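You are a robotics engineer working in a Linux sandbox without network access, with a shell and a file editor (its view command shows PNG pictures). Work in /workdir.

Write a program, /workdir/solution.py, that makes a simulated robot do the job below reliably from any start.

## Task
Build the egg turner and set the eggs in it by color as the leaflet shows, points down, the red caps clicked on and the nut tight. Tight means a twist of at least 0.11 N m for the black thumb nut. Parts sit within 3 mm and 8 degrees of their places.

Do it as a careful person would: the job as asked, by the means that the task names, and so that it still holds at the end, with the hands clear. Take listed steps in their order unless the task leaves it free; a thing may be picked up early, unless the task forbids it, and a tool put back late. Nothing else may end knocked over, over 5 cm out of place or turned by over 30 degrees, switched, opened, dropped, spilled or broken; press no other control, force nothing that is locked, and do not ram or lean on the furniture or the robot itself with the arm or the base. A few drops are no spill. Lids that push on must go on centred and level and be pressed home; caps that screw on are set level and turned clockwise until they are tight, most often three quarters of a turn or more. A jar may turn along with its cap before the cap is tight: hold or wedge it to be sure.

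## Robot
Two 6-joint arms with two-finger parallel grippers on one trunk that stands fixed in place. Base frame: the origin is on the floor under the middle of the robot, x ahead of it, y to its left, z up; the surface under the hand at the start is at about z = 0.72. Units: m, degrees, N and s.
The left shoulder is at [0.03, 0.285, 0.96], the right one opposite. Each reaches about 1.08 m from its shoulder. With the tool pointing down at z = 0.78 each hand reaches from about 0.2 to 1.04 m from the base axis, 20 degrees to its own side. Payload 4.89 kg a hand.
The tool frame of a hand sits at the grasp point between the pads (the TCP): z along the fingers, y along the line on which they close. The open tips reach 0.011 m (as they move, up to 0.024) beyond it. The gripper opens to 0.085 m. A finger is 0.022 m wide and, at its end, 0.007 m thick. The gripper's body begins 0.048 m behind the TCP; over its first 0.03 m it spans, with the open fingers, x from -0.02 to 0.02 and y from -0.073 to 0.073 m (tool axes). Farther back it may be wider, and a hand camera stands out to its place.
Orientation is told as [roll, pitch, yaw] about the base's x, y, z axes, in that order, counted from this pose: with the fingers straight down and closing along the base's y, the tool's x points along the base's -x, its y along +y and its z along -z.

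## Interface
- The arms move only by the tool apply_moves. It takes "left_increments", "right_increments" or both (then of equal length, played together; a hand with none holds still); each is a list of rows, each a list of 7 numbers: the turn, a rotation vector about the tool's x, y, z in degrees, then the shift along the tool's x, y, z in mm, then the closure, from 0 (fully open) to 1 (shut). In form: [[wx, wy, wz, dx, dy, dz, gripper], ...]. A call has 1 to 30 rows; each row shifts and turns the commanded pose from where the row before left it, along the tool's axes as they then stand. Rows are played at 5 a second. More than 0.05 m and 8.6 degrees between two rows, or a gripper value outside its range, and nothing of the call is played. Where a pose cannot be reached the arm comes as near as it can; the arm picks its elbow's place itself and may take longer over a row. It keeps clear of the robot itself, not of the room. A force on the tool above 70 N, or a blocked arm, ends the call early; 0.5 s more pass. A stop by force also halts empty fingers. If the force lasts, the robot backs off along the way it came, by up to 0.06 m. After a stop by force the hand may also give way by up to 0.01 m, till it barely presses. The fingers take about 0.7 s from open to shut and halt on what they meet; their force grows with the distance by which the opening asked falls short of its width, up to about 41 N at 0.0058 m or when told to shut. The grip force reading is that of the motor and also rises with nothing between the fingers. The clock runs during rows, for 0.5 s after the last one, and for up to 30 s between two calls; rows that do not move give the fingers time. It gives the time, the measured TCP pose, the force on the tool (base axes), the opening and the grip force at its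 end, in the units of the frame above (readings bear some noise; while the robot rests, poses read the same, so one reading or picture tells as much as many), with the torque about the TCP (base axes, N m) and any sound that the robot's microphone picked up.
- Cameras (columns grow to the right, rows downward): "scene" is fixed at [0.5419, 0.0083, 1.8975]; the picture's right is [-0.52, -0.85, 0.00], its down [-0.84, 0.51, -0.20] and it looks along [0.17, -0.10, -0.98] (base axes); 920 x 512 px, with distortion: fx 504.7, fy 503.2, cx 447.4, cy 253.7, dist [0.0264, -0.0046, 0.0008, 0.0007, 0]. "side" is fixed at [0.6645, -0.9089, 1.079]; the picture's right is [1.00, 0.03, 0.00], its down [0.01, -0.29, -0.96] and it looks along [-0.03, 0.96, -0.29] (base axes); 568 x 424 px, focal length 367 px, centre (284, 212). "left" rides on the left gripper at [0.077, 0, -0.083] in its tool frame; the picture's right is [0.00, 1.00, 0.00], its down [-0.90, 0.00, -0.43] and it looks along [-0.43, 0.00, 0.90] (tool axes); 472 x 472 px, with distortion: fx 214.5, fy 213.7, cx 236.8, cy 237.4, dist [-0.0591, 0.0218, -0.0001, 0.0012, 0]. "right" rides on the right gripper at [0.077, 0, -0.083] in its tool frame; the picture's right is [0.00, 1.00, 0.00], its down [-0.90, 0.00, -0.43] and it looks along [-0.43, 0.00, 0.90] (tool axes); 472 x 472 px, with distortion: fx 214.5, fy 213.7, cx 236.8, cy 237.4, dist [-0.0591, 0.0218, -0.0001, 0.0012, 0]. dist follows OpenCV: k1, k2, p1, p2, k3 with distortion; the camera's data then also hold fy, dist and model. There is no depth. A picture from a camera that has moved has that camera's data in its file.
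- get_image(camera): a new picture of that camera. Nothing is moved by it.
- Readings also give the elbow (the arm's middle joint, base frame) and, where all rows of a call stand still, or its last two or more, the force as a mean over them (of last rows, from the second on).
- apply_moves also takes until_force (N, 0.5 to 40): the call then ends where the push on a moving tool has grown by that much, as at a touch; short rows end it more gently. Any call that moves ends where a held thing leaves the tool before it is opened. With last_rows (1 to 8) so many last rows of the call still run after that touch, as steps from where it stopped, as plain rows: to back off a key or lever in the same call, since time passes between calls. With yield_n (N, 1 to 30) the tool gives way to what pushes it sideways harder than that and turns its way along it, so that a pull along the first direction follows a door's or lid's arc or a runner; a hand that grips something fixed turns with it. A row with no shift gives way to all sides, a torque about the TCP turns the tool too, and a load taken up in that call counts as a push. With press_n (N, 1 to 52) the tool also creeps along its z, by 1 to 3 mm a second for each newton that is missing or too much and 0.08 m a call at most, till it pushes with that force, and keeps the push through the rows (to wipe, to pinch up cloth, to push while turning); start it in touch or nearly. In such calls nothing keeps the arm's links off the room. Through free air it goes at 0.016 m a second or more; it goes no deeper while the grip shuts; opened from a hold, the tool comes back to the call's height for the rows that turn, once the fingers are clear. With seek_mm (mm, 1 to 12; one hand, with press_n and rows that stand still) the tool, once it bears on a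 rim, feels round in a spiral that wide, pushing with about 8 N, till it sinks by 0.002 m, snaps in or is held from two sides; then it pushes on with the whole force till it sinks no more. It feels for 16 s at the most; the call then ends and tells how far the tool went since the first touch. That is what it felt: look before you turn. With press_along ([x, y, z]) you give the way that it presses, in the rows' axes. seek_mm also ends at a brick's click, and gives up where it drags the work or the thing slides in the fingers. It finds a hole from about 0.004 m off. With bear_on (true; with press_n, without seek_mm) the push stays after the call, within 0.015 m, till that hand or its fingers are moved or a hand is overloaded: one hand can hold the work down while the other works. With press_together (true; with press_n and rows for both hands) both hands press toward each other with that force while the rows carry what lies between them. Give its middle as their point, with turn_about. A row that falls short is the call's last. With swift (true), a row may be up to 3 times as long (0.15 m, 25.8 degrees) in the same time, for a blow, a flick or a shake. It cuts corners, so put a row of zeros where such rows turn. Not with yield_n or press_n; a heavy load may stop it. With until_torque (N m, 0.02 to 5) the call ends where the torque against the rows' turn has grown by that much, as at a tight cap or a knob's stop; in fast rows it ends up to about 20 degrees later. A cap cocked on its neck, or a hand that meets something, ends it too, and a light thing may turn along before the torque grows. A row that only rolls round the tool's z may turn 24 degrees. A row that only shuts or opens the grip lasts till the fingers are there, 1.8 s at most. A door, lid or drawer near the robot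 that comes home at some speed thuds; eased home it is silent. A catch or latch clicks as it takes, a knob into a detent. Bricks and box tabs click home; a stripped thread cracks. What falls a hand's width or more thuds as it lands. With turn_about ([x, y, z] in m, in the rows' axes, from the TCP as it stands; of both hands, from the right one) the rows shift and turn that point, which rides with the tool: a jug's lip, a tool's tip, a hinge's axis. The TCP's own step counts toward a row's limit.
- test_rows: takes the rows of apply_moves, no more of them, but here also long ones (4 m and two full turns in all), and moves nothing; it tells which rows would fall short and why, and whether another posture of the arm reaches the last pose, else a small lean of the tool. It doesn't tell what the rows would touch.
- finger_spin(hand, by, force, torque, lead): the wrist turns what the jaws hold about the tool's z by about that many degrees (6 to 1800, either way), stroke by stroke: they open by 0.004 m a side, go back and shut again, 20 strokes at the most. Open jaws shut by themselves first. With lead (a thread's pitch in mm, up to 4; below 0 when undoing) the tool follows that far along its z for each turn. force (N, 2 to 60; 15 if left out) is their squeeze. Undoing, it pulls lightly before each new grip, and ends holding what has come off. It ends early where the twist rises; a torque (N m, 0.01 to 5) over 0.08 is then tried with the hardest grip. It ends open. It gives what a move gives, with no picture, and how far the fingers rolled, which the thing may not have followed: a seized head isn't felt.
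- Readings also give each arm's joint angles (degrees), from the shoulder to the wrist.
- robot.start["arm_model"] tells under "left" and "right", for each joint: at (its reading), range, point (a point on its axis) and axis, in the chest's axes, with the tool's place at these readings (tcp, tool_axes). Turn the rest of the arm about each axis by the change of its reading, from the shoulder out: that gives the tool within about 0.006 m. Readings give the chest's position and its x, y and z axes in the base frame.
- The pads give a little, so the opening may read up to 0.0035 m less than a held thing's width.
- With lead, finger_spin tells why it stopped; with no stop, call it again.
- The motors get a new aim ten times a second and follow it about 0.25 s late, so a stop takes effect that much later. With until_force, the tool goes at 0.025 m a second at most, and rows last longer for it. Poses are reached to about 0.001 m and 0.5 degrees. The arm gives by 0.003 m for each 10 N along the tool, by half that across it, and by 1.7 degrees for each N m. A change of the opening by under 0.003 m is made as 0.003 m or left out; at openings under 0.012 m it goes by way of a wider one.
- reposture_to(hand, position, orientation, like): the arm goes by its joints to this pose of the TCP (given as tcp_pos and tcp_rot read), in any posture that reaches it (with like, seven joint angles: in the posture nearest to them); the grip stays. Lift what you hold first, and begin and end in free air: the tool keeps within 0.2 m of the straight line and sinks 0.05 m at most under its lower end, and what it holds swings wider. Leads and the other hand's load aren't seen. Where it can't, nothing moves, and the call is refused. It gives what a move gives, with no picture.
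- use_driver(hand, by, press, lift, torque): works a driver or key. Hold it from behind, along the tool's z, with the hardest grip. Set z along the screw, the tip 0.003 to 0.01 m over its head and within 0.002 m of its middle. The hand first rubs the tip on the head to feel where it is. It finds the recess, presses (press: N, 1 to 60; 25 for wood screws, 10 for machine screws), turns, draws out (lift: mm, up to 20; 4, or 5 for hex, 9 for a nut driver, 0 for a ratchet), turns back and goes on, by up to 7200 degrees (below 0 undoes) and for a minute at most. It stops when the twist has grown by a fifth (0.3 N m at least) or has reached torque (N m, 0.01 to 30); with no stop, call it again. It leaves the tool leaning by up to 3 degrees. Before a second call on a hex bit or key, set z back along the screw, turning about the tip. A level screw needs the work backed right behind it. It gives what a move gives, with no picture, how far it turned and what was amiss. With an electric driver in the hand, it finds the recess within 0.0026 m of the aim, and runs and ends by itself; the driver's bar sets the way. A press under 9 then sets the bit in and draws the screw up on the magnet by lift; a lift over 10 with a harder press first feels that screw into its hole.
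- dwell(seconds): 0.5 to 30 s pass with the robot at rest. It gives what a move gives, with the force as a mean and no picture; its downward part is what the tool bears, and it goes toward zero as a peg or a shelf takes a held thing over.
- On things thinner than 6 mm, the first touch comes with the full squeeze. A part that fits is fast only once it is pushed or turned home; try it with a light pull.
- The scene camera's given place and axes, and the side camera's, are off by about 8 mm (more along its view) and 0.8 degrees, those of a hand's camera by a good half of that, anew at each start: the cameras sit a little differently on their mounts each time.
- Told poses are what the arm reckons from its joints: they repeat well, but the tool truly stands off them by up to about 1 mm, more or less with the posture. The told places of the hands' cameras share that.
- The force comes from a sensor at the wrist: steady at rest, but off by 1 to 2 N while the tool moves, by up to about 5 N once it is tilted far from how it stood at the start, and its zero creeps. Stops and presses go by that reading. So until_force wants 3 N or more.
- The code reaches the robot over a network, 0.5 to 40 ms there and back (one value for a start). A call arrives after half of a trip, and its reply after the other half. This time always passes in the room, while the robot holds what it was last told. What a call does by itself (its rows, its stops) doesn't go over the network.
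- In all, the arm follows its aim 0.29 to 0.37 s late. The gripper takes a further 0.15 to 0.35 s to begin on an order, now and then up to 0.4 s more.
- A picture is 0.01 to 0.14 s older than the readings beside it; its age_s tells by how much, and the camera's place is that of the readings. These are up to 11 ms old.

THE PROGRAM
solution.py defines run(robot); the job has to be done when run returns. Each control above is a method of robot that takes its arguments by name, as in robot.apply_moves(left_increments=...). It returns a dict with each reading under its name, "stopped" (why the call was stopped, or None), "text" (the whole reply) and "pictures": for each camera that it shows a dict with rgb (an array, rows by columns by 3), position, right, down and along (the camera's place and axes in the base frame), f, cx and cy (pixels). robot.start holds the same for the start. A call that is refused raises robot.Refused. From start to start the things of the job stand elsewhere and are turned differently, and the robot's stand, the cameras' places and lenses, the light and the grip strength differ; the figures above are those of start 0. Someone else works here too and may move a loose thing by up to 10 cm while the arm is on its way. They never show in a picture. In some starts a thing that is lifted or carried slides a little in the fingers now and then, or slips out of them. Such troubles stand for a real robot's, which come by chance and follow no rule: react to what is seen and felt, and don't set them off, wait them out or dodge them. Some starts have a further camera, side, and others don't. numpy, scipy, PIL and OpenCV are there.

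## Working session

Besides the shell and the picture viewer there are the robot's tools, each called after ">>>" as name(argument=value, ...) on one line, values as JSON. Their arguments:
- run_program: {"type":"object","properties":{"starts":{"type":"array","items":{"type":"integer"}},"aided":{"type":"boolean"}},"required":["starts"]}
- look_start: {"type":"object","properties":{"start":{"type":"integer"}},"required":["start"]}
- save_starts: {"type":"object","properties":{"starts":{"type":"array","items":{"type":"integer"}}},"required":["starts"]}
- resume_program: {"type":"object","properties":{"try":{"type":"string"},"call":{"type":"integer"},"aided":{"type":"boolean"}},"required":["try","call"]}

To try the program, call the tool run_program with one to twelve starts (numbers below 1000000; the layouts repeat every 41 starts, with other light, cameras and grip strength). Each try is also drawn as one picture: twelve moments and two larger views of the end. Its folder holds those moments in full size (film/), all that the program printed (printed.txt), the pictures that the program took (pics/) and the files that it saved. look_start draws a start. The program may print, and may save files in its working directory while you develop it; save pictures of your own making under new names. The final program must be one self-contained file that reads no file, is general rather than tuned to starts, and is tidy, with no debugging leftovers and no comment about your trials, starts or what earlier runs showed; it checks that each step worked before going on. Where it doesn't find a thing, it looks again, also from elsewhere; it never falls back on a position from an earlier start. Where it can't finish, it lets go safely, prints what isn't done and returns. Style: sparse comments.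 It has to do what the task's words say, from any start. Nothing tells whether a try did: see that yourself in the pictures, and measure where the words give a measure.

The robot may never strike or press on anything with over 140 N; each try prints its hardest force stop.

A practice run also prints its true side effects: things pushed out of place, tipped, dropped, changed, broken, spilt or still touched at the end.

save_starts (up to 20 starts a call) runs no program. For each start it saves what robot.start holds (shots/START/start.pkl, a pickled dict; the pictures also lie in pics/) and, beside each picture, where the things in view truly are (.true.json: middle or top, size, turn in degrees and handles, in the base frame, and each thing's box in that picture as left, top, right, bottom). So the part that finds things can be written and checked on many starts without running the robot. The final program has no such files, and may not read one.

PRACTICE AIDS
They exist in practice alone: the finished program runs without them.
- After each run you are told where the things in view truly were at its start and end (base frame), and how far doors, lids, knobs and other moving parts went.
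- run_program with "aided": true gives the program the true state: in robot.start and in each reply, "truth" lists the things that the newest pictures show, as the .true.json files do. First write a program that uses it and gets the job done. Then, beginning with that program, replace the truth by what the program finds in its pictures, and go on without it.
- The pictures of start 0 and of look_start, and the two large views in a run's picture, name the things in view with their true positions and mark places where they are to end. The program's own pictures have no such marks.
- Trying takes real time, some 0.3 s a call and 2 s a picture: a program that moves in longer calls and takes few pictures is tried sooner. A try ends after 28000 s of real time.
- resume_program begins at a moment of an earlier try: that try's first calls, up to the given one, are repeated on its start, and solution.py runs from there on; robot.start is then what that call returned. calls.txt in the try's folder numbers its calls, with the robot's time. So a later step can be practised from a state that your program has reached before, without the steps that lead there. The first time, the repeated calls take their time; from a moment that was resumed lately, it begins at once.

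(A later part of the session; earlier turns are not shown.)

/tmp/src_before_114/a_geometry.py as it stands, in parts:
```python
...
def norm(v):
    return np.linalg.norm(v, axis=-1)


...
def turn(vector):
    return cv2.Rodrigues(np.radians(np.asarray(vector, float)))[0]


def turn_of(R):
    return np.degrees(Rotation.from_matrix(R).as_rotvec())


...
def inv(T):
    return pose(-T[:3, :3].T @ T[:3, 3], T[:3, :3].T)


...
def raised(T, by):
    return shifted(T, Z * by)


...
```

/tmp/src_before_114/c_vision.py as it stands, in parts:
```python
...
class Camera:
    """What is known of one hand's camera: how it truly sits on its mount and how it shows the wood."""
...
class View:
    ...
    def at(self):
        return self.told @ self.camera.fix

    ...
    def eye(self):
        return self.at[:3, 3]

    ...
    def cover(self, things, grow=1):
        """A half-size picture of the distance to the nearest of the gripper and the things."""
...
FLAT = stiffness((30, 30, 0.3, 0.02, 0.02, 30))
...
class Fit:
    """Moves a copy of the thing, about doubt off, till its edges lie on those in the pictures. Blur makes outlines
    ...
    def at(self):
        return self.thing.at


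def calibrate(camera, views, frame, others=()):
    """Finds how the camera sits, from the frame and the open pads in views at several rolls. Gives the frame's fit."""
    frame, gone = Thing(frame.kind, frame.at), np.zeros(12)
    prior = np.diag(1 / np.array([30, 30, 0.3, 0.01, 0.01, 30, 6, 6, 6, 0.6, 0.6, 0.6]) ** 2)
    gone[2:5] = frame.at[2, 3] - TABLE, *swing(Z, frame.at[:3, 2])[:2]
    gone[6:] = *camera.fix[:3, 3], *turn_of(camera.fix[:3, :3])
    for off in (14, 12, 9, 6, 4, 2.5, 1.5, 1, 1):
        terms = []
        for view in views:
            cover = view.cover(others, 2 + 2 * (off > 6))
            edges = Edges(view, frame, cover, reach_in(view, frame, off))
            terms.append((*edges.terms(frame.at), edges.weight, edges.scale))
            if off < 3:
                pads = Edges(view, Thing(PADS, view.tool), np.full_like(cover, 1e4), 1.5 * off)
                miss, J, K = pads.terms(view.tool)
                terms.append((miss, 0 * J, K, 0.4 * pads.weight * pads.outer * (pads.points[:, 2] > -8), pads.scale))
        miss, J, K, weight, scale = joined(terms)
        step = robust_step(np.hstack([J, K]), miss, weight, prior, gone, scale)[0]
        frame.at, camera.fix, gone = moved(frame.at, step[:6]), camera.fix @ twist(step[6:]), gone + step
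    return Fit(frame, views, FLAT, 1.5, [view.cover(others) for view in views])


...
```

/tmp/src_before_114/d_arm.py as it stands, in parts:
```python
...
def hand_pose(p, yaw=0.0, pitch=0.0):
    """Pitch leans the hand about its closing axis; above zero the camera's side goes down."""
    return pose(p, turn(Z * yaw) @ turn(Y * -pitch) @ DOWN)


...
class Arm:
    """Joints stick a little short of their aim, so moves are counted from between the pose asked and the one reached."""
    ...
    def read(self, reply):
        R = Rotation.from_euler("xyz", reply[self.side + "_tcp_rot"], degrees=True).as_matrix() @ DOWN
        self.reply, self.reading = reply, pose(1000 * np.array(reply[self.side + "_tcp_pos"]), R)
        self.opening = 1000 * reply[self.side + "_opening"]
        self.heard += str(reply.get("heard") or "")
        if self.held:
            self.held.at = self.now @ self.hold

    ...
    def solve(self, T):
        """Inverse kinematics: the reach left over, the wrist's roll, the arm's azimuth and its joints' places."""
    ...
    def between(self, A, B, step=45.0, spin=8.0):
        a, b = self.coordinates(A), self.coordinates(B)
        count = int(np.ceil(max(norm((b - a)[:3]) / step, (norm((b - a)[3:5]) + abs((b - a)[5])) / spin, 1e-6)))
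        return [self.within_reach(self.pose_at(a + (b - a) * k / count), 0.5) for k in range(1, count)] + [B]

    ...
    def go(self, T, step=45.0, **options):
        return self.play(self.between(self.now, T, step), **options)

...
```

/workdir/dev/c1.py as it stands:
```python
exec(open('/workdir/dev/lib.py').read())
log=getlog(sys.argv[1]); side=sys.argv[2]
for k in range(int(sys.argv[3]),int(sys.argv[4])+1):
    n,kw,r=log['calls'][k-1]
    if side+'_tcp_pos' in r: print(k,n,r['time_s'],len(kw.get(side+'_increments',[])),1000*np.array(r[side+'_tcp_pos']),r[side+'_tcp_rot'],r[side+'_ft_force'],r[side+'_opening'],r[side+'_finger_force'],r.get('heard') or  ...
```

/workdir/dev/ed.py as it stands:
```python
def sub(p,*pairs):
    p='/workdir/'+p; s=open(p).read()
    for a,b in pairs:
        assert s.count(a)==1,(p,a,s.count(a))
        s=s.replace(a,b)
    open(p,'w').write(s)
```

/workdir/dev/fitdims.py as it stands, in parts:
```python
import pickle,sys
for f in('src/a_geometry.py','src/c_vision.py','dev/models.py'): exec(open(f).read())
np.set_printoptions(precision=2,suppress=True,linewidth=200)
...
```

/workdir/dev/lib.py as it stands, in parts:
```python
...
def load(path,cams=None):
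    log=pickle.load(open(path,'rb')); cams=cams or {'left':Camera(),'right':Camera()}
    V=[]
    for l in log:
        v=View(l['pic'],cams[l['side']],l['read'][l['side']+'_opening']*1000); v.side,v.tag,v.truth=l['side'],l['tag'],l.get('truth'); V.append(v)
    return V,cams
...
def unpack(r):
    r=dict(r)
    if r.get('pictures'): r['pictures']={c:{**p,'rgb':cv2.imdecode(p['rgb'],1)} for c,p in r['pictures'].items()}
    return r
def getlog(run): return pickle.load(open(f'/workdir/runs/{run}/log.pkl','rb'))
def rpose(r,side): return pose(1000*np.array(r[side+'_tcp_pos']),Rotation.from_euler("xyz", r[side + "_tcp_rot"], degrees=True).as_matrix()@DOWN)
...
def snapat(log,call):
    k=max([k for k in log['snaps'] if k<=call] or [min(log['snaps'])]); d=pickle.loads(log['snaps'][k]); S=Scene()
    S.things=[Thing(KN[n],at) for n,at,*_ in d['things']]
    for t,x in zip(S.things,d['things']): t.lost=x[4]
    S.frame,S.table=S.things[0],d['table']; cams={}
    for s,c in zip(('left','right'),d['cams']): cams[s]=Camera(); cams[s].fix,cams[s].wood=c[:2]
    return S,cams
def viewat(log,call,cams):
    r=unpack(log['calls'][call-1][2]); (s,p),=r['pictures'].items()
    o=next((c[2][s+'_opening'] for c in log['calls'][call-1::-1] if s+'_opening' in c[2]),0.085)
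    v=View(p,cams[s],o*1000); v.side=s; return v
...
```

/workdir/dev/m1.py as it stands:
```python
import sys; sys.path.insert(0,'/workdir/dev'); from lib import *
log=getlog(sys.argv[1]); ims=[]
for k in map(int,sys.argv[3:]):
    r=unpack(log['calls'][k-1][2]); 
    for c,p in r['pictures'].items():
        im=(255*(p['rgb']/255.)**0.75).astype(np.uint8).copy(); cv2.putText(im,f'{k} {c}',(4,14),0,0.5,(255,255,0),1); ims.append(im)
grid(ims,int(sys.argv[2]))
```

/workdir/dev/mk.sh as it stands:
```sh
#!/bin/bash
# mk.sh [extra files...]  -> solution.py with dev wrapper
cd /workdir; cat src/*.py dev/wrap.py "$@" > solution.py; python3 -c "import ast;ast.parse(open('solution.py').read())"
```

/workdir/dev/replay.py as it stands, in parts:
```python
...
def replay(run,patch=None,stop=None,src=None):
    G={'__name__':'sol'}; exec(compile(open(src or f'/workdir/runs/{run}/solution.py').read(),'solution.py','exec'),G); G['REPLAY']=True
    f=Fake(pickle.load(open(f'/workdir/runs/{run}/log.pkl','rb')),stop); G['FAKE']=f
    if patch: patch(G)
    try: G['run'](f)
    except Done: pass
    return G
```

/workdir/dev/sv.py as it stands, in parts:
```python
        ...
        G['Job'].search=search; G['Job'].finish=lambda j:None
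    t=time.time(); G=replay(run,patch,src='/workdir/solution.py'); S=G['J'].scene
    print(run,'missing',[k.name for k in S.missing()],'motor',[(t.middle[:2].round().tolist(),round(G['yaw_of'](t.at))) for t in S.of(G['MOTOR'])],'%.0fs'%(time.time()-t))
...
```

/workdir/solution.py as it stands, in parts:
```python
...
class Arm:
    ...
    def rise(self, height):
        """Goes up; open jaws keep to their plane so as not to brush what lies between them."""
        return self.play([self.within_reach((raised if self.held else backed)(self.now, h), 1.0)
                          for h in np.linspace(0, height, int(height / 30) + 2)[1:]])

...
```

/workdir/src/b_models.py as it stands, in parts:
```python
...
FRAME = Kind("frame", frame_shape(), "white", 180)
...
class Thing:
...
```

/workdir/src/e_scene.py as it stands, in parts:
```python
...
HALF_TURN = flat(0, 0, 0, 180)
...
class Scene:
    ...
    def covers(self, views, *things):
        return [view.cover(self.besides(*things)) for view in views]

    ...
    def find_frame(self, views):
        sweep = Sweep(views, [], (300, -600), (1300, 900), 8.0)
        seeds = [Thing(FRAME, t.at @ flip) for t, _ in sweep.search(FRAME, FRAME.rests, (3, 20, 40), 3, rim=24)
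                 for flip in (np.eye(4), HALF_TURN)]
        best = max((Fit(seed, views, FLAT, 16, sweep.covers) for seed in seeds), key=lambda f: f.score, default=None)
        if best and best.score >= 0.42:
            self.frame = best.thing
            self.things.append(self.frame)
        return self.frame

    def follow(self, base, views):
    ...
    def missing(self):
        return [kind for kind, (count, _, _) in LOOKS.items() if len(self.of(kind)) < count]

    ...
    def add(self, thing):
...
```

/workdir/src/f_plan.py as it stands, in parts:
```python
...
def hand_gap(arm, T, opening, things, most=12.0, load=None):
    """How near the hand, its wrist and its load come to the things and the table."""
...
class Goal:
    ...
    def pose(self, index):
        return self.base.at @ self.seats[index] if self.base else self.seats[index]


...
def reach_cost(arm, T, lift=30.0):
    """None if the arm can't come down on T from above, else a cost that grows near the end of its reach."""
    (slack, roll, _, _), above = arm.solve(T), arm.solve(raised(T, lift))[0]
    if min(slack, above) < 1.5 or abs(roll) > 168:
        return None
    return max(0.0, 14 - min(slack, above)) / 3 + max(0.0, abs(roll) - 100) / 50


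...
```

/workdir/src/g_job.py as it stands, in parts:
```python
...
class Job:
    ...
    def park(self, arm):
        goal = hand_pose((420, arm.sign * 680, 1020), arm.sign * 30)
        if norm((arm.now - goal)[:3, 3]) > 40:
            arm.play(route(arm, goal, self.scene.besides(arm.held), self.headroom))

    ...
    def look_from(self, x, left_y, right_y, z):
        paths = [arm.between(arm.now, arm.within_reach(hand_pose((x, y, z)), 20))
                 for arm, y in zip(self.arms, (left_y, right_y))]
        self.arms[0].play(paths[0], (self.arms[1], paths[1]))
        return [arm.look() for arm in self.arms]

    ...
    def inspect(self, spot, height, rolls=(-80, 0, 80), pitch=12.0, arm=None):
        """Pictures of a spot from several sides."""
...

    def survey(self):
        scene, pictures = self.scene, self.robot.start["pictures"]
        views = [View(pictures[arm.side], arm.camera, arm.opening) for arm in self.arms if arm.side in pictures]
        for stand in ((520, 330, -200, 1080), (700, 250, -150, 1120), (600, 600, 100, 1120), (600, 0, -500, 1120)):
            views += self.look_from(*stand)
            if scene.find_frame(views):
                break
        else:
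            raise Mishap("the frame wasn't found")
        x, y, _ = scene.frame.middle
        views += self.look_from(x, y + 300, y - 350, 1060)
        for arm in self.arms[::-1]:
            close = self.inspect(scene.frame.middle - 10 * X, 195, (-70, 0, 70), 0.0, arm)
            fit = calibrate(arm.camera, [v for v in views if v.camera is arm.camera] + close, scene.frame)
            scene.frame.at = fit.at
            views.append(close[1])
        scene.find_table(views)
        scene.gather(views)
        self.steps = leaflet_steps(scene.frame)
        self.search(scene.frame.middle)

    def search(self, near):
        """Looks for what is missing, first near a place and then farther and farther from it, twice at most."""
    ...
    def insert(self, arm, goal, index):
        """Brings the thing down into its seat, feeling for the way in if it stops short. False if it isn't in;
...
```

View /tmp/a.png

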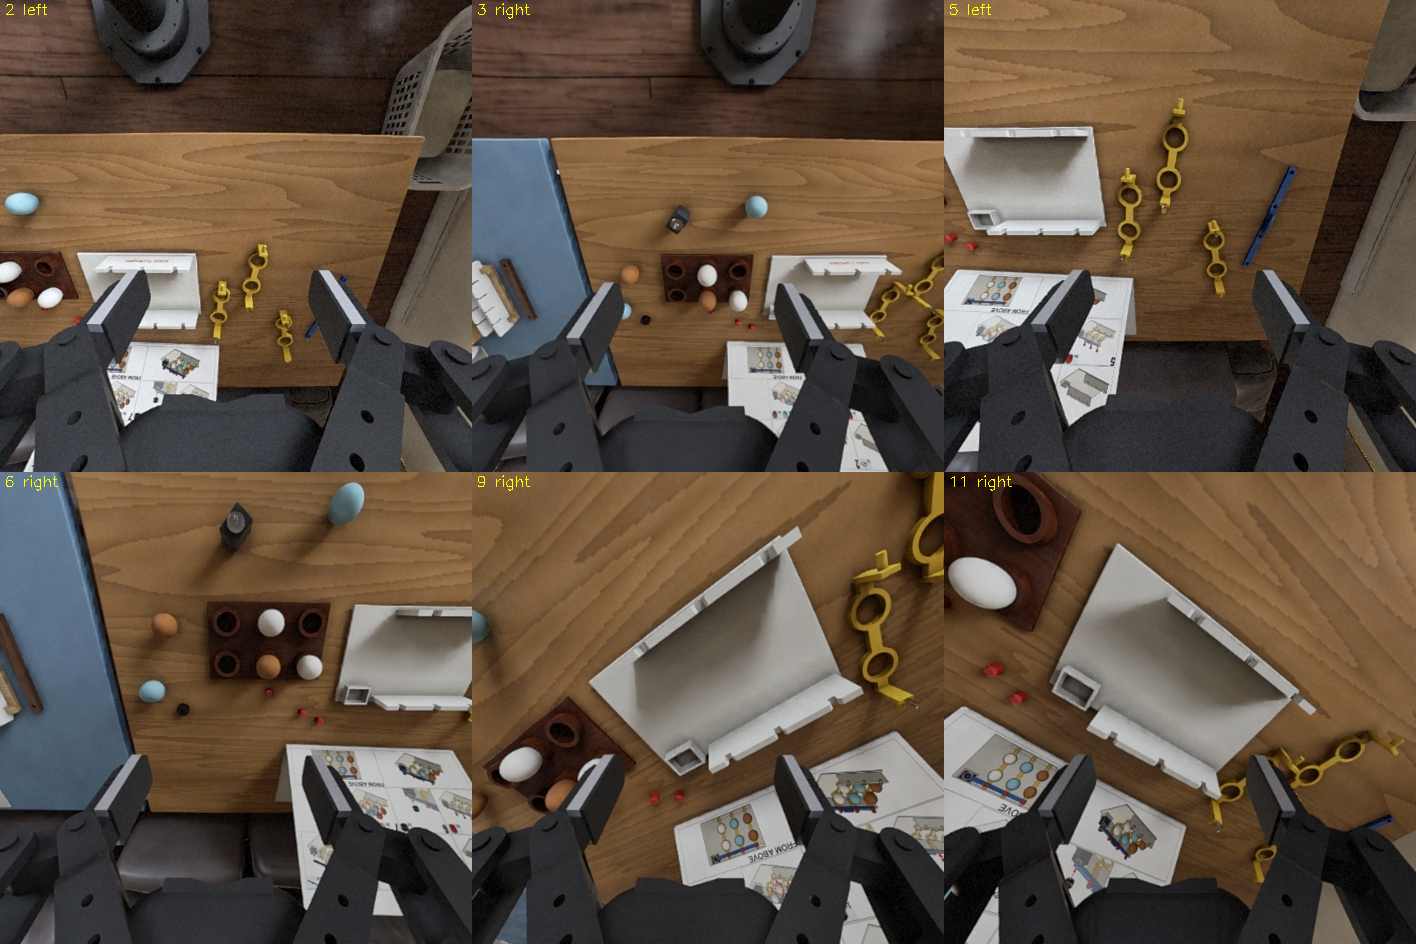

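```bash
cd /workdir; cat > /tmp/t.py <<'E'
import sys,re; exec(open('/workdir/dev/lib.py').read())
runs=[r.split('/')[1] for r in sorted(glob.glob('runs/01[278]*/log.pkl'))][int(sys.argv[1])::2]
for run in runs:
    log=getlog(run); S,cams=snapat(log,0); F=S.frame; F.at=F.at@HALF_TURN if F.at[0,0]<0 else F.at
    ks=[k+1 for k,c in enumerate(log['calls'][:21]) if c[0]=='get_image']; raw={'left':Camera(),'right':Camera()}
    V=[viewat(log,k,raw) for k in ks]; s=run
    def both(views,doubt):
        fs=[Fit(Thing(FRAME,F.at@T),views,FLAT,doubt,[v.cover([]) for v in views]) for T in (np.eye(4),HALF_TURN)]
        return ' %.2f/%.2f'%(fs[0].score,fs[1].score)
    s+=' far'+both(V[:2],16)+' raw close'+both(V[4:7],12)
    for c in raw: raw[c].fix=cams[c].fix
    s+=' cal close'+both(V[4:7],3)+both(V[7:10],3)
    print(s,flush=True)
E
python3 /tmp/t.py 0 > /tmp/o1 2>&1 & python3 /tmp/t.py 1 > /tmp/o2 2>&1; wait; sort /tmp/o1 /tmp/o2
```

```text
012_start45 far 0.39/0.33 raw close 0.46/0.32 cal close 0.90/0.63 0.92/0.66
012_start47 far 0.54/0.46 raw close 0.42/0.25 cal close 0.90/0.64 0.94/0.66
012_start55 far 0.57/0.39 raw close 0.61/0.39 cal close 0.92/0.65 0.92/0.66
012_start58 far 0.47/0.36 raw close 0.46/0.34 cal close 0.86/0.63 0.88/0.64
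012_start67 far 0.65/0.56 raw close 0.48/0.34 cal close 0.93/0.66 0.92/0.63
012_start77 far 0.53/0.45 raw close 0.28/0.21 cal close 0.92/0.65 0.92/0.63
017_start111 far 0.65/0.48 raw close 0.51/0.38 cal close 0.92/0.63 0.93/0.65
017_start112 far 0.58/0.47 raw close 0.36/0.27 cal close 0.93/0.65 0.93/0.66
017_start114 far 0.62/0.52 raw close 0.54/0.40 cal close 0.92/0.65 0.92/0.65
017_start118 far 0.51/0.36 raw close 0.24/0.18 cal close 0.93/0.67 0.91/0.64
017_start43 far 0.65/0.54 raw close 0.41/0.35 cal close 0.93/0.66 0.92/0.64
017_start85 far 0.78/0.60 raw close 0.48/0.36 cal close 0.93/0.64 0.91/0.64
017_start89 far 0.62/0.44 raw close 0.51/0.34 cal close 0.87/0.62 0.92/0.65
017_start92 far 0.60/0.40 raw close 0.33/0.22 cal close 0.91/0.64 0.92/0.66
018_start125 far 0.49/0.40 raw close 0.32/0.28 cal close 0.91/0.66 0.90/0.65
018_start139 far 0.63/0.51 raw close 0.44/0.28 cal close 0.93/0.67 0.92/0.63
018_start140 far 0.54/0.40 raw close 0.54/0.38 cal close 0.93/0.66 0.94/0.65
018_start143 far 0.61/0.49 raw close 0.86/0.60 cal close 0.93/0.65 0.92/0.64
018_start145 far 0.44/0.31 raw close 0.34/0.29 cal close 0.92/0.66 0.91/0.66
018_start148 far 0.74/0.59 raw close 0.52/0.40 cal close 0.91/0.66 0.91/0.66
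018_start150 far 0.59/0.39 raw close 0.44/0.29 cal close 0.93/0.65 0.92/0.63
018_start153 far 0.83/0.65 raw close 0.83/0.61 cal close 0.89/0.63 0.89/0.63
018_start155 far 0.63/0.52 raw close 0.32/0.25 cal close 0.92/0.63 0.92/0.65
018_start157 far 0.61/0.45 raw close 0.71/0.44 cal close 0.92/0.63 0.93/0.66
018_start159 far 0.53/0.45 raw close 0.50/0.38 cal close 0.92/0.66 0.91/0.63
018_start162 far 0.63/0.47 raw close 0.43/0.26 cal close 0.91/0.61 0.92/0.63
```

```bash
cd /workdir; python3 - <<'E'
exec(open('/workdir/dev/ed.py').read())
sub('src/e_scene.py',('''        if best and best.score >= 0.42:
            self.frame = best.thing
            self.things.append(self.frame)
        return self.frame
''','''        self.things = [best.thing] if best and best.score >= 0.42 else []
        self.frame = next(iter(self.things), None)
        return self.frame

    def calibrate(self, camera, views):
        """Calibrates a camera on the frame, which from afar looks much the same either way round. False if what
        was taken for the frame doesn't bear that out."""
        fit = calibrate(camera, views, self.frame)
        turned = Fit(Thing(FRAME, fit.at @ HALF_TURN), views, FLAT, 3, self.covers(views, self.frame))
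        if turned.score > fit.score:
            fit = calibrate(camera, views, turned.thing)
        self.frame.at = fit.at
        return fit.score > 0.5
'''))
sub('src/c_vision.py',("def calibrate(camera, views, frame, others=()):","def calibrate(camera, views, frame):"),
("view.cover(others, 2 + 2 * (off > 6))","view.cover([], 2 + 2 * (off > 6))"),("[view.cover(others) for view in views])","[view.cover([]) for view in views])"))
sub('src/g_job.py',('''    def survey(self):
''','''    def measure_frame(self, views):
        """Adds close views of the frame from both hands. False if it isn't the frame after all."""
        x, y, _ = self.scene.frame.middle
        views += self.look_from(x, y + 300, y - 350, 1060)
        for arm in self.arms[::-1]:
            close = self.inspect(self.scene.frame.middle - 10 * X, 195, (-70, 0, 70), 0.0, arm)
            if not self.scene.calibrate(arm.camera, [v for v in views if v.camera is arm.camera] + close):
                arm.camera.fix = np.eye(4)
                arm.rise(150)
                return False
            views.append(close[1])
        return True

    def survey(self):
'''),
("            if scene.find_frame(views):","            if scene.find_frame(views) and self.measure_frame(views):"),
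('''        x, y, _ = scene.frame.middle
        views += self.look_from(x, y + 300, y - 350, 1060)
        for arm in self.arms[::-1]:
            close = self.inspect(scene.frame.middle - 10 * X, 195, (-70, 0, 70), 0.0, arm)
            fit = calibrate(arm.camera, [v for v in views if v.camera is arm.camera] + close, scene.frame)
            scene.frame.at = fit.at
            views.append(close[1])
''',''))
E
cat > dev/sv2.py <<'E'
# replay the survey of runs with the current source
import sys; sys.path.insert(0,'/workdir/dev'); from replay import *
for run in sys.argv[1:]:
    def patch(G):
        f=G['calibrate']; G['OUT']=[]
        def g(*a): r=f(*a); G['OUT'].append('%.2f'%r.score); return r
        G['calibrate']=g; G['print']=lambda *a:None
    G=replay(run,patch,20,'/workdir/solution.py'); S=G['_JOB'][0].scene
    print(run,*G['OUT'],S.frame.at[:2,3],'%.1f'%G['yaw_of'](S.frame.at),'missing',[k.name for k in S.missing()],[l for l in G['_TRACE'] if 'Error' in l],flush=True)
E
dev/mk.sh; python3 dev/sv2.py 018_start139 018_start125 018_start145 012_start45 017_start118 > /tmp/o1 2>&1 &
grep "stopped" runs/018_start139/trace.txt | grep -v "changed by as" | sed 's/.*| stopped/stopped/; s/.*stopped in/stopped in/' | cut -c1-110 | sed 's/row [0-9]*//' | sort | uniq -c | sort -rn | head -8;  dev/tr.sh 018_start162 0 500 | sed -n '/ATTEMPT motor/,/ATTEMPT link/p'; wait; cat /tmp/o1
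```

```text
     21 stopped in  (right hand): it sank and bears again, or is held from two sides; the commanded pose is now t
      3 stopped in  (right hand): the force on the tool passed its limit at 84 N (the readings are from after the
      3 stopped in  (left hand): it sank and bears again, or is held from two sides; the commanded pose is now th
      2 stopped in  (right hand): the force on the tool passed its limit at 92 N (the readings are from after the
      2 stopped in  (right hand): the force on the tool passed its limit at 87 N (the readings are from after the
      2 stopped in  (right hand): the force on the tool passed its limit at 85 N (the readings are from after the
      2 stopped in  (right hand): the force on the tool passed its limit at 82 N (the readings are from after the
      2 stopped in  (right hand): the force on the tool passed its limit at 80 N (the readings are from after the
[90 174.3] === ATTEMPT motor
[92 178.4]  pick left cost 0.4 at [431.83 -58.46 769.76] lean 0 roll 104 thing lean 0
[96 184.5]    apply_moves {} z 810.4 F [-0.3, 0.5, 0.1] open 0.0057 stopped in row 3 (left hand): the held thing left the tool
[97 186.8]  search [431.14 -58.54 798.91] ['motor']
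[103 196.0]   add motor [ 492.87 -117.06  734.09] lean 90 yaw 39
[103 196.0] !!! MISHAP the motor slipped out
[103 196.0] === ATTEMPT motor
[103 196.0] == REARRANGE motor [ 492.87 -117.06  734.09] lean 90
[105 205.2]  pick left cost 15.2 at [ 499.15 -124.7   746.01] lean 36 roll -8 thing lean 90
[118 220.6]  lowered to 14.3 motor [-238.82 -355.43   13.98] lean [-0.1  -0.01] yaw 44.9
[118 220.6]  inserted False motor [-238.82 -355.43   13.98] lean [-0.1  -0.01] yaw 44.9
[127 227.5]  lowered to 14.3 motor [-239.9  -355.41   13.99] lean [-0.1  -0.01] yaw 44.9
[127 227.5]  inserted False motor [-239.9  -355.41   13.99] lean [-0.1  -0.01] yaw 44.9
[136 234.4]  lowered to 13.9 motor [-239.52 -355.73   13.56] lean [-0.1   0.01] yaw 44.9
[136 234.4]  inserted False motor [-239.52 -355.73   13.56] lean [-0.1   0.01] yaw 44.9
[145 240.8]  lowered to 14.0 motor [-240.63 -355.18   13.67] lean [0.34 0.28] yaw 45.4
[145 240.8]  inserted False motor [-240.63 -355.18   13.67] lean [0.34 0.28] yaw 45.4
[146 241.8] !!! MISHAP the motor didn't go in
[146 241.8] == SET DOWN
[154 247.8]  lowered to 15.2 motor [-240.35 -355.82   14.9 ] lean [-0.07  0.02] yaw 44.9
[154 247.8]  inserted False motor [-240.35 -355.82   14.9 ] lean [-0.07  0.02] yaw 44.9
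[163 254.7]  lowered to 14.5 motor [-239.83 -355.69   14.17] lean [-0.08  0.04] yaw 44.9
[163 254.7]  inserted False motor [-239.83 -355.69   14.17] lean [-0.08  0.04] yaw 44.9
[172 261.6]  lowered to 14.3 motor [-239.64 -356.22   13.99] lean [-0.08  0.03] yaw 44.9
[172 261.6]  inserted False motor [-239.64 -356.22   13.99] lean [-0.08  0.03] yaw 44.9
[181 268.5]  lowered to 14.3 motor [-239.62 -355.5    13.98] lean [-0.06  0.02] yaw 44.9
[181 268.5]  inserted False motor [-239.62 -355.5    13.98] lean [-0.06  0.02] yaw 44.9
[182 269.5] !!! MISHAP the motor didn't go in
[185 273.7]  search [400.52  -5.14 772.43] ['motor']
[191 285.4]   add motor [403.39  -5.03 757.77] lean 0 yaw -122
[200 301.6] == BEARINGS [639.94 350.27] -0.010963428874092983
[200 301.6] === ATTEMPT motor
[202 304.4]  pick left cost 0.2 at [403.69  -5.68 769.54] lean 0 roll 94 thing lean 0
[208 311.4]    apply_moves {} z 807.5 F [-0.4, -0.2, -0.1] open 0.0 stopped in row 6 (left hand): the held thing left the tool
[209 314.4]  search [586.73 142.38 796.75] ['motor']
[215 323.5]   add motor [492.64  56.71 758.08] lean 0 yaw -136
[215 323.5] !!! MISHAP the motor slipped out
[215 323.5] === ATTEMPT motor
[217 328.4]  pick left cost 0.8 at [493.43  57.37 769.8 ] lean 0 roll -111 thing lean 0
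[228 343.5]  lowered to 0.1 motor [  75.12 -104.83    8.09] lean [-0.08  0.06] yaw -90.0
[232 346.3]  put motor [  75.61 -104.48    8.05] lean [-0.63 -0.03] yaw -89.8
[232 346.3] === ATTEMPT link bar
018_start139 0.66 0.89 0.92 [790.25 100.17] -0.0 missing [] []
018_start125 0.86 0.87 [789.69 100.36] -0.1 missing [] []
018_start145 0.89 0.86 [790.2  -0.5] -0.1 missing [] []
012_start45 0.86 0.90 [790.37   0.78] 0.0 missing [] []
017_start118 0.88 0.89 [789.66 100.41] -0.1 missing [] []
```

```bash
cd /workdir; python3 dev/c1.py 018_start162 left 104 119; python3 dev/c1.py 018_start162 left 182 185; python3 dev/m1.py 018_start162 3 102 105 107 110 114 116; awk -F'[][ ]' '$2>=103 && $2<=120' runs/018_start162/trace.txt | cut -c1-150; grep -B3 "passed its limit" runs/018_start139/trace.txt | head -12 | cut -c1-170
```

```text
104 apply_moves 205.2 16 [ 499.9 -125.1  816.6] [0.0, 36.0, -51.3] [-1.8, 0.9, 0.1] 0.0562 0.1  
106 apply_moves 209.2 14 [ 499.9 -125.3  746.4] [0.0, 36.0, -51.3] [-1.7, 0.7, -0.2] 0.0562 0.0  
108 apply_moves 211.1 1 [ 500.  -125.4  746.4] [0.1, 36.0, -51.3] [-1.6, 0.7, 0.6] 0.0399 34.7  
109 apply_moves 212.3 3 [ 500.1 -125.2  787.3] [0.0, 35.9, -51.3] [-1.4, 0.6, -2.2] 0.0399 34.7  
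111 apply_moves 215.8 13 [392.    4.1 789.7] [-0.1, -54.2, -45.0] [1.0, -1.5, -0.9] 0.0399 34.0  
113 apply_moves 217.3 3 [392.5   3.7 783.4] [-0.1, -54.1, -45.0] [1.4, -2.4, -0.7] 0.0399 34.4  
115 apply_moves 218.5 2 [392.5   3.7 783.6] [-0.1, -54.1, -45.0] [1.3, -2.4, -0.8] 0.0399 34.8  
117 apply_moves 219.7 2 [392.5   3.7 783.5] [-0.1, -54.1, -45.0] [1.5, -2.3, -0.8] 0.0399 34.0  
118 apply_moves 220.6 10 [392.5   3.7 783.5] [-0.1, -54.1, -45.0] [1.3, -2.3, -0.8] 0.0399 34.5  
119 apply_moves 221.6 2 [391.7   3.  789.2] [-0.1, -54.1, -45.0] [0.9, -1.3, -1.0] 0.0399 34.5  
182 apply_moves 269.5 2 [391.8   3.6 788.5] [-0.1, -54.1, -45.0] [1.3, -1.4, -1.7] 0.0399 34.1  
183 apply_moves 270.9 9 [391.7   3.2 783.5] [-0.1, -54.1, -45.0] [0.7, -1.6, -0.6] 0.0399 34.0  
184 apply_moves 272.3 1 [391.8   3.2 783.5] [-0.1, -54.1, -45.0] [1.0, -1.3, 0.5] 0.0521 0.0  
185 apply_moves 273.7 4 [391.4   3.7 853.3] [-0.1, -54.0, -45.0] [0.9, -1.7, -0.6] 0.0521 0.0  
[103 196.0]   add motor [ 492.87 -117.06  734.09] lean 90 yaw 39
[103 196.0] !!! MISHAP the motor slipped out
[103 196.0] === ATTEMPT motor
[103 196.0] == REARRANGE motor [ 492.87 -117.06  734.09] lean 90
[105 205.2]    fit motor score 0.85 sharp 0.86 seen 1.00 moved [-0.35  0.67  0.05] [-0.    0.    0.01]
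[105 205.2]  pick left cost 15.2 at [ 499.15 -124.7   746.01] lean 36 roll -8 thing lean 90
[106 205.2]    apply_moves {'until_force': 5} z 746.4 F [-1.7, 0.7, -0.2] open 0.0562 
[107 209.2]    fit motor score 0.87 sharp 0.87 seen 1.00 moved [ 0.01 -0.28  0.32] [-0.   -0.    0.01]
[110 212.3]  gripped 39.9 force 34.7
[117 219.7]  lined up True motor [-238.82 -355.43   13.98] lean [-0.1  -0.01] yaw 44.9
[118 219.7]    apply_moves {'until_force': 5} z 783.5 F [1.3, -2.3, -0.8] open 0.0399 
[118 220.6]  lowered to 14.3 motor [-238.82 -355.43   13.98] lean [-0.1  -0.01] yaw 44.9
[118 220.6]  inserted False motor [-238.82 -355.43   13.98] lean [-0.1  -0.01] yaw 44.9
[592 1098.0]  gripped 29.9 force 35.5
[594 1103.7]    fit frame score 0.67 sharp 0.69 seen 0.33 moved [ 0.47 -0.17  0.01] [ 0.   -0.    0.02]
[596 1105.8]    fit frame score 0.66 sharp 0.68 seen 0.31 moved [ 0.09 -0.48 -0.01] [-0.   0.  -0.1]
[597 1105.8]    apply_moves {} z 809.3 F [-0.8, -1.8, 4.0] open 0.0299 stops so far: 1, the hardest at 87 N | stopped in row 3 (right hand): the force on the tool passed 
--
[604 1129.7]    fit frame score 0.66 sharp 0.68 seen 0.31 moved [-0.02 -0.28 -0.01] [-0.    0.   -0.01]
[606 1131.5]    fit frame score 0.65 sharp 0.68 seen 0.31 moved [-0.19 -0.34 -0.01] [-0.    0.   -0.04]
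[608 1133.5]    fit frame score 0.65 sharp 0.67 seen 0.32 moved [ 0.32  0.41 -0.01] [0.   0.   0.05]
[609 1133.5]    apply_moves {} z 809.1 F [0.2, -1.2, 4.4] open 0.0299 stops so far: 2, the hardest at 92 N | stopped in row 3 (right hand): the force on the tool passed i
--
[614 1155.7]    fit frame score 0.62 sharp 0.64 seen 0.33 moved [-0.21  0.1  -0.01] [-0.  0. -0.]
[616 1157.4]    fit frame score 0.63 sharp 0.66 seen 0.33 moved [-0.01  0.12 -0.  ] [0.   0.   0.02]
```

View /tmp/a.png

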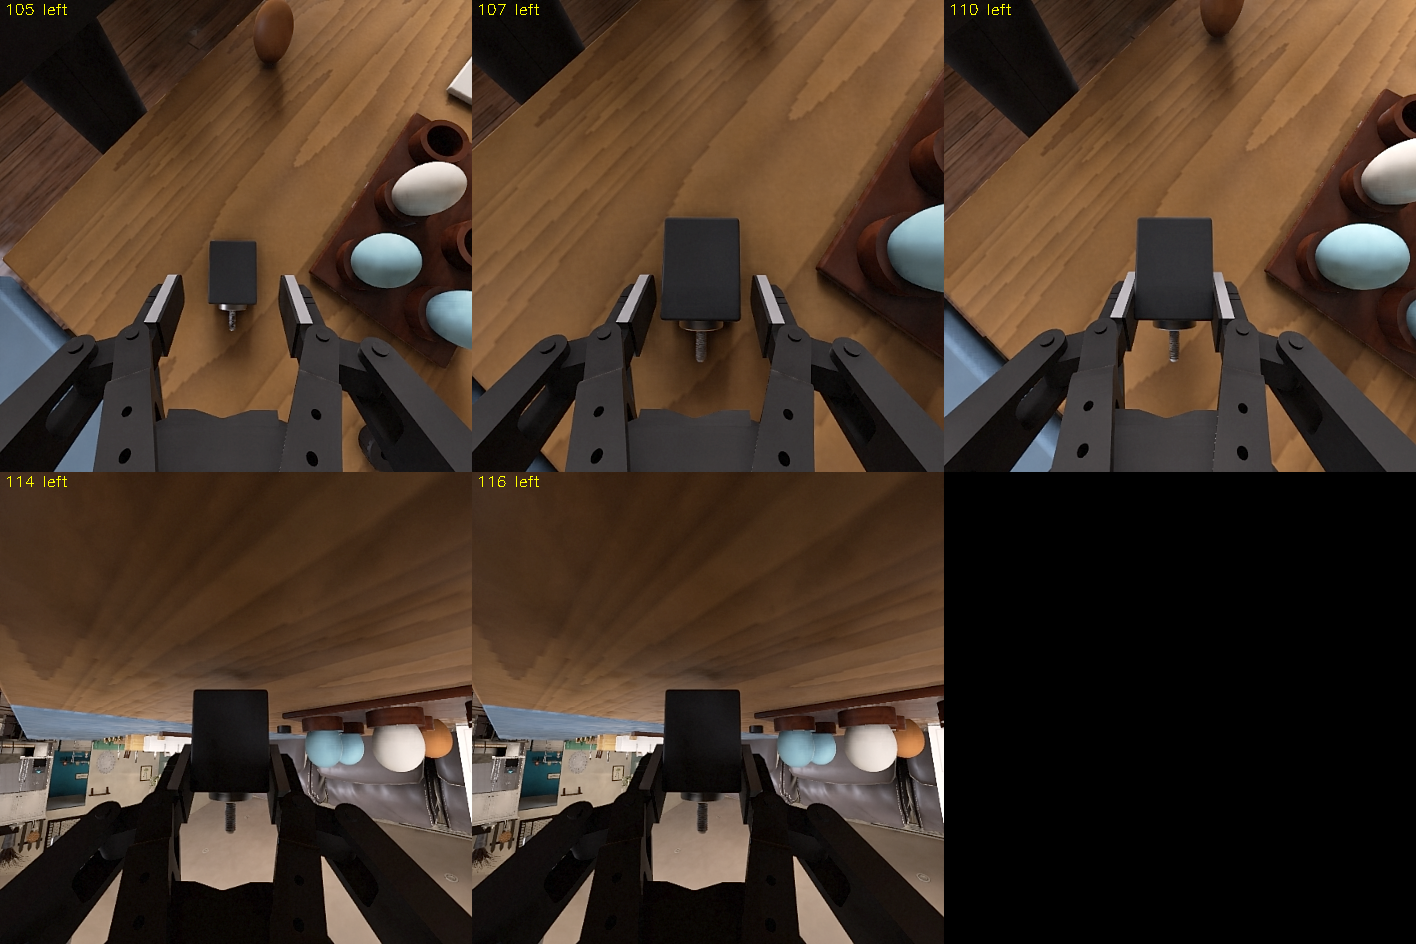

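```bash
cd /workdir; python3 - <<'E'
import sys; exec(open('/workdir/dev/lib.py').read())
log=getlog('018_start162')
for k in (111,113,118,119):
    r=log['calls'][k-1][2]; print(k,r['left_joint angles'],r['left_elbow'],r['right_tcp_pos'],[l for l in r['text'].split('\n') if not l.startswith(('left','right','chest','time'))])
print(log['start']['arm_model']['left']['range'], log['start']['arm_model']['left']['point'])
class R0: pass
r=R0(); r.start=unpack(log['start']); a=Arm(r,'left'); print(a.solve(rpose(log['calls'][117][2],'left')))
# closest poses to the trunk that were reached in all logs
rows=[]
for f in sorted(glob.glob('runs/01[2-8]*/log.pkl')):
    run=f.split('/')[1]; log=getlog(run)
    for k,(n,kw,rr) in enumerate(log['calls']):
        for s in ('left','right'):
            if s+'_increments' in kw and s+'_tcp_pos' in rr:
                a=Arm(r,s); T=rpose(rr,s); sl,ro,az,J=a.solve(T); rows.append((round(norm(J[:3,:2]).min()),round(sl),run,k+1,s,rr[s+'_joint angles']))
rows.sort(); seen=set()
for x in rows:
    if (x[2],x[0]//15) not in seen and len(seen)<14: seen.add((x[2],x[0]//15)); print(x)
E
```

```text
111 [31.6, 49.4, 0.0, 141.2, 244.0, 79.0, -7.9] [0.331, 0.2449, 1.2359] [0.4213, -0.6804, 1.0226] []
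113 [31.7, 50.7, 0.0, 140.8, 244.8, 79.1, -7.9] [0.3359, 0.2412, 1.2291] [0.4212, -0.6803, 1.0226] []
118 [31.7, 50.7, 0.0, 140.8, 244.8, 79.1, -7.9] [0.3359, 0.2421, 1.2291] [0.4213, -0.6803, 1.0226] []
119 [31.8, 49.5, 0.0, 141.1, 243.9, 79.2, -7.8] [0.331, 0.244, 1.236] [0.4213, -0.6804, 1.0225] []
[[-170.0, 170.0], [-95.0, 112.0], [0.0, 0.0], [2.0, 164.0], [-66.0, 273.0], [-170.0, 170.0], [-175.0, 175.0]] [[0.06, 0.42, 0.0], [0.1376, 0.3059, 0.0], [0.1376, 0.3059, 0.0], [-0.033, 0.3483, 0.4085], [0.2843, 0.5642, 0.3289], [0.3558, 0.4592, 0.3289], [0.4385, 0.5155, 0.2289]]
(np.float64(56.28962260450754), np.float64(-7.89808728535243), np.float64(-31.693680350540443), array([[ 254.18,  142.61,  925.4 ],
       [ 203.39,  173.98,  845.18],
       [ 273.79,  288.  ,  845.18],
       [ 339.73,  247.28, 1229.44]]))
(256, 195, '018_start162', 190, 'left', [46.0, 13.2, 0.0, 111.4, 127.9, 101.6, 74.3])
(289, 195, '018_start162', 98, 'left', [47.4, 20.6, 0.0, 101.3, 124.9, 101.6, 74.8])
(308, 195, '017_start89', 105, 'left', [41.0, 16.0, 0.0, 107.7, 126.9, 101.5, 74.6])
(308, 220, '018_start162', 100, 'left', [37.2, 12.6, 0.0, 114.9, 139.2, 86.9, -14.7])
(313, 52, '018_start139', 1022, 'right', [47.1, 37.7, 0.0, 102.6, 139.1, 132.5, 92.0])
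(316, 106, '018_start162', 344, 'left', [26.9, 8.2, 0.0, 133.2, 141.0, 89.6, -33.3])
(324, 208, '012_start47', 89, 'left', [37.1, 31.6, 0.0, 117.0, 148.9, 89.9, -52.9])
(325, 241, '018_start143', 201, 'left', [40.2, 32.3, 0.0, 111.4, 143.2, 88.3, -19.7])
(326, 202, '018_start157', 189, 'right', [36.3, 30.9, 0.0, 117.9, 148.7, 89.8, -68.8])
(332, 185, '017_start89', 107, 'left', [30.0, 8.0, 0.0, 120.8, 140.6, 86.8, -15.7])
(337, 116, '018_start143', 278, 'left', [26.0, 21.8, 0.0, 131.6, 153.2, 90.5, 11.1])
(337, 232, '018_start157', 169, 'right', [37.6, 31.3, 0.0, 112.9, 137.9, 92.6, -22.2])
(341, 195, '015_start8', 88, 'left', [39.3, 19.3, 0.0, 103.0, 125.1, 101.5, 74.9])
(353, 255, '018_start162', 91, 'left', [39.4, 27.1, 0.0, 103.8, 131.0, 89.9, 104.5])
```

```bash
cd /workdir; cat > /tmp/probe.py <<'E'


def run(robot):
    job = Job(robot); arm = job.arms[0]; job.park(job.arms[1]); rng = np.random.default_rng(1); out = []
    arm.go(hand_pose((600, 250, 880)))
    while len(out) < 900:
        p = np.array([rng.uniform(330, 700), rng.uniform(-350, 650), rng.uniform(745, 830)])
        T = hand_pose(p, rng.uniform(-180, 180), rng.uniform(-68, 60))
        T = pose(p, turn(T[:3, 0] * rng.choice([0, 0, rng.uniform(-35, 35)])) @ T[:3, :3])
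        if reach_cost(arm, T) is None or hand_gap(arm, T, 40, []) < 2 or (norm(arm.solve(T)[3][:3, :2]).min() > 400 and rng.random() < 0.7):
            continue
        path = arm.between(arm.now, raised(T, 40), 90, 16)[-28:] + [T]
        rows, last = [], arm.now
        for P in path:
            s = inv(last) @ P; rows.append([*turn_of(s[:3, :3]).tolist(), *s[:3, 3].tolist(), 0.0]); last = P
        try: text = robot.test_rows(left_increments=rows)["text"]
        except robot.Refused as e: text = 'REFUSED ' + str(e)
        out.append((T, len(rows), text))
    _pickle.dump(out, open('probe.pkl', 'wb'))
E
dev/mk.sh /tmp/probe.py
```

```text
(no output)
```

>>> run_program(starts=[162], aided=true)

```text
start 162: the program ran to its end; ended at 17 s after 902 calls; force stops 0; side effects: none; picture: runs/019_start162/film.png
truly, at the start (base frame, m): yellow egg cradle middle [0.585, 0.569, 0.752], turned 111.0 degrees; yellow egg cradle middle [0.781, 0.421, 0.752], turned 6.0 degrees; yellow egg cradle middle [0.797, 0.67, 0.752], turned -108.0 degrees; turner motor middle [0.432, -0.058, 0.758], turned 65.0 degrees; blue link bar middle [0.817, 0.838, 0.731], turned -31.0 degrees; brown setting egg middle [0.715, 0.067, 0.748], turned -117.0 degrees; brown setting egg middle [0.359, 0.116, 0.748], turned -41.0 degrees; blue setting egg middle [0.571, 0.176, 0.742], turned -91.0 degrees; blue setting egg middle [0.649, -0.022, 0.758], turned -88.0 degrees; white setting egg middle [0.721, 0.141, 0.748], turned 168.0 degrees; white setting egg middle [0.572, 0.05, 0.758], turned -88.0 degrees; red pin cap middle [0.81, 0.199, 0.728], turned -27.0 degrees; red pin cap middle [0.802, 0.274, 0.728], turned -101.0 degrees; red pin cap middle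 [0.771, 0.217, 0.728], turned -165.0 degrees; black thumb nut middle [0.67, -0.145, 0.727], turned -108.0 degrees; six-cup egg board middle [0.609, 0.052, 0.732], turned -88.0 degrees
truly, at the end (base frame, m): yellow egg cradle middle [0.585, 0.569, 0.752], turned 111.0 degrees; yellow egg cradle middle [0.781, 0.421, 0.752], turned 6.0 degrees; yellow egg cradle middle [0.797, 0.67, 0.752], turned -108.0 degrees; turner motor middle [0.432, -0.058, 0.758], turned 65.0 degrees; blue link bar middle [0.817, 0.838, 0.731], turned -31.0 degrees; brown setting egg middle [0.715, 0.067, 0.748], turned -117.0 degrees; brown setting egg middle [0.359, 0.116, 0.748], turned -41.0 degrees; blue setting egg middle [0.571, 0.176, 0.742], turned -91.0 degrees; blue setting egg middle [0.649, -0.022, 0.758], turned -88.0 degrees; white setting egg middle [0.721, 0.141, 0.748], turned 168.0 degrees; white setting egg middle [0.572, 0.05, 0.758], turned -88.0 degrees; red pin cap middle [0.81, 0.199, 0.728], turned -27.0 degrees; red pin cap middle [0.802, 0.274, 0.728], turned -101.0 degrees; red pin cap middle [0.771, 0.217, 0.728], turned -165.0 degrees; black thumb nut middle [0.67, -0.145, 0.727], turned -108.0 degrees; egg turner frame middle [0.64, 0.35, 0.751], turned -90.0 degrees
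```

```bash
cd /workdir; cat > /tmp/t.py <<'E'
import sys,re; exec(open('/workdir/dev/lib.py').read())
out=pickle.load(open('runs/019_start162/probe.pkl','rb')); log=getlog('018_start162')
class R0: pass
r=R0(); r.start=unpack(log['start']); a=Arm(r,'left')
print(collections.Counter(re.sub(r'[-\d.]+','#',t)[:150] for _,_,t in out).most_common(7))
bad=[(T,n,t) for T,n,t in out if len(t)>len(min((x[2] for x in out),key=len))+12]
print(len(bad)); print(bad[0][2][:600])
E
python3 /tmp/t.py
```

```text
[('every row is in reach', 873), ('left hand would fall short: row #, # (row #: the arm would meet the other arm; short by # m and # degrees; no clear posture reaches the last pose from', 11), ("left hand would fall short: row # (row #: the arm would meet the robot's body; short by # m and # degrees; no clear posture reaches the last pose from", 5), ("left hand would fall short: row #, # (row #: the arm would meet the robot's body; short by # m and # degrees; another posture of the arm reaches the l", 2), ('left hand would fall short: row #, # (row #: the arm would meet the other arm; short by # m and # degrees; another posture of the arm reaches the last', 2), ("left hand would fall short: row #, # (row #: the arm would meet the robot's body; short by # m and # degrees; no clear posture reaches the last pose f", 2), ('left hand would fall short: row #, #, # (row #: the arm would meet the other arm; short by # m and # degrees; no clear posture reaches the last pose f', 2)]
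27
left hand would fall short: row 14, 15 (row 14: the arm would meet the other arm; short by 0.023 m and 8.0 degrees; no clear posture reaches the last pose from here; it does with the tool turned by [-8.0, -2.0, -12.0] degrees about the base axes)
```

```bash
cd /workdir; cat >> /tmp/t.py <<'E'
for T,n,t in sorted(bad,key=lambda b:re.search(r'the arm would meet ([^;]*)|$',b[2])[1] or ''):
    J=a.solve(T)[3]; print((re.search(r'\(row \d+: ([^;]*); short by ([\d.]+)',t) or [0,t[:60],0])[1][-16:],n,re.search(r'row ([\d, ]+)',t)[1][:9],T[:3,3].round(),'z',T[:3,2].round(1),J[:3].round().astype(int).tolist())
good=sorted(((norm(a.solve(T)[3][:3,:2]).min(),T) for T,n,t in out if t.startswith('every')),key=lambda x:x[0])
for d,T in good[:10]: print(round(d),a.solve(T)[3][:3].round().astype(int).tolist())
E
python3 /tmp/t.py | tail -37
```

```text
et the other arm 15 14, 15  [ 343. -169.  769.] z [ 0.8  0.2 -0.6] [[155, -225, 911], [120, -132, 903], [246, -85, 903]]
et the other arm 7 6, 7  [ 334. -145.  796.] z [ 0.5  0.3 -0.8] [[204, -214, 988], [162, -123, 992], [284, -67, 992]]
et the other arm 18 17, 18  [ 377. -345.  813.] z [ 0.7 -0.5 -0.5] [[202, -235, 938], [178, -181, 858], [300, -127, 858]]
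et the other arm 13 12, 13  [ 342. -253.  754.] z [ 0.4  0.2 -0.9] [[246, -294, 972], [204, -204, 971], [325, -147, 971]]
et the other arm 17 16, 17  [ 512. -349.  781.] z [ 0.9 -0.  -0.5] [[300, -343, 897], [266, -276, 831], [385, -215, 831]]
et the other arm 9 8, 9  [ 350. -101.  753.] z [ 0.6  0.6 -0.6] [[208, -237, 894], [171, -154, 937], [293, -99, 937]]
et the other arm 15 13, 14, 1 [ 376. -272.  794.] z [ 0.8  0.1 -0.6] [[191, -295, 949], [157, -205, 921], [282, -157, 921]]
et the other arm 10 9, 10  [ 349. -130.  756.] z [ 0.3  0.6 -0.7] [[273, -276, 933], [232, -198, 980], [351, -136, 980]]
et the other arm 16 12, 13, 1 [ 351. -344.  763.] z [ 0.8  0.2 -0.5] [[152, -387, 894], [125, -291, 883], [254, -254, 883]]
et the other arm 7 6, 7  [ 361. -106.  812.] z [ 0.7  0.4 -0.6] [[187, -199, 952], [147, -108, 962], [269, -54, 962]]
et the other arm 7 6, 7  [ 388. -241.  809.] z [ 0.7  0.2 -0.7] [[230, -289, 986], [190, -198, 974], [312, -144, 974]]
et the other arm 7 7  [ 404. -207.  826.] z [ 0.6  0.1 -0.8] [[254, -242, 1013], [208, -155, 993], [327, -94, 993]]
et the other arm 16 13, 14, 1 [ 381. -341.  772.] z [ 0.7 -0.1 -0.7] [[206, -323, 938], [173, -239, 895], [298, -190, 895]]
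et the other arm 9 8, 9  [ 332. -337.  789.] z [ 0.6 -0.2 -0.8] [[190, -282, 977], [158, -200, 929], [283, -152, 929]]
et the other arm 8 7, 8  [ 332. -275.  827.] z [ 0.3  0.3 -0.9] [[267, -338, 1052], [225, -248, 1065], [346, -191, 1065]]
et the other arm 18 17, 18  [ 354. -231.  821.] z [ 0.8  0.  -0.7] [[171, -236, 980], [138, -149, 944], [262, -100, 944]]
et the other arm 8 7, 8  [ 340. -255.  819.] z [ 0.5 -0.  -0.9] [[230, -251, 1034], [188, -163, 1012], [309, -106, 1012]]
et the other arm 9 7, 8, 9  [ 338. -324.  768.] z [ 0.7  0.2 -0.7] [[165, -371, 932], [136, -275, 927], [264, -235, 927]]
the robot's body 18 17, 18  [ 413. -236.  793.] z [ 0.8 -0.3 -0.4] [[209, -151, 893], [186, -106, 807], [304, -44, 807]]
the robot's body 15 15  [442. 191. 746.] z [ 0.8  0.4 -0.5] [[258, 105, 877], [193, 153, 818], [273, 260, 818]]
the robot's body 18 17, 18  [ 373. -279.  766.] z [ 0.8 -0.4 -0.5] [[188, -180, 886], [164, -127, 805], [286, -71, 805]]
the robot's body 17 17  [ 348. -219.  808.] z [ 0.9 -0.1 -0.4] [[126, -193, 900], [104, -127, 828], [231, -84, 828]]
the robot's body 6 6  [361.  18. 759.] z [ 0.7 -0.3 -0.7] [[197, 101, 916], [149, 148, 842], [242, 244, 842]]
the robot's body 17 16, 17  [ 365. -151.  769.] z [ 0.9 -0.  -0.4] [[147, -145, 873], [118, -75, 808], [242, -24, 808]]
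the robot's body 6 6  [354. -59. 767.] z [ 0.6 -0.4 -0.7] [[202, 37, 929], [158, 90, 857], [261, 175, 857]]
the robot's body 8 8  [ 341. -316.  791.] z [ 0.5 -0.6 -0.6] [[214, -164, 931], [187, -112, 850], [306, -50, 850]]
the robot's body 18 17, 18  [ 386. -175.  817.] z [ 0.8 -0.5 -0.3] [[195, -51, 900], [176, -19, 807], [289, 52, 807]]
114 [[144, -80, 929], [113, -13, 861], [234, 43, 861]]
137 [[171, -21, 963], [128, 48, 904], [243, 118, 904]]
144 [[187, -114, 946], [141, -25, 956], [260, 37, 956]]
148 [[186, -116, 907], [144, -35, 865], [263, 26, 865]]
155 [[167, -166, 975], [131, -82, 933], [254, -29, 933]]
164 [[214, -99, 973], [163, -13, 967], [278, 55, 967]]
170 [[206, -143, 1028], [160, -57, 1006], [279, 6, 1006]]
174 [[178, 54, 951], [143, 99, 869], [248, 183, 869]]
174 [[230, -67, 936], [174, 16, 932], [284, 91, 932]]
176 [[175, 64, 961], [134, 115, 886], [238, 199, 886]]
```

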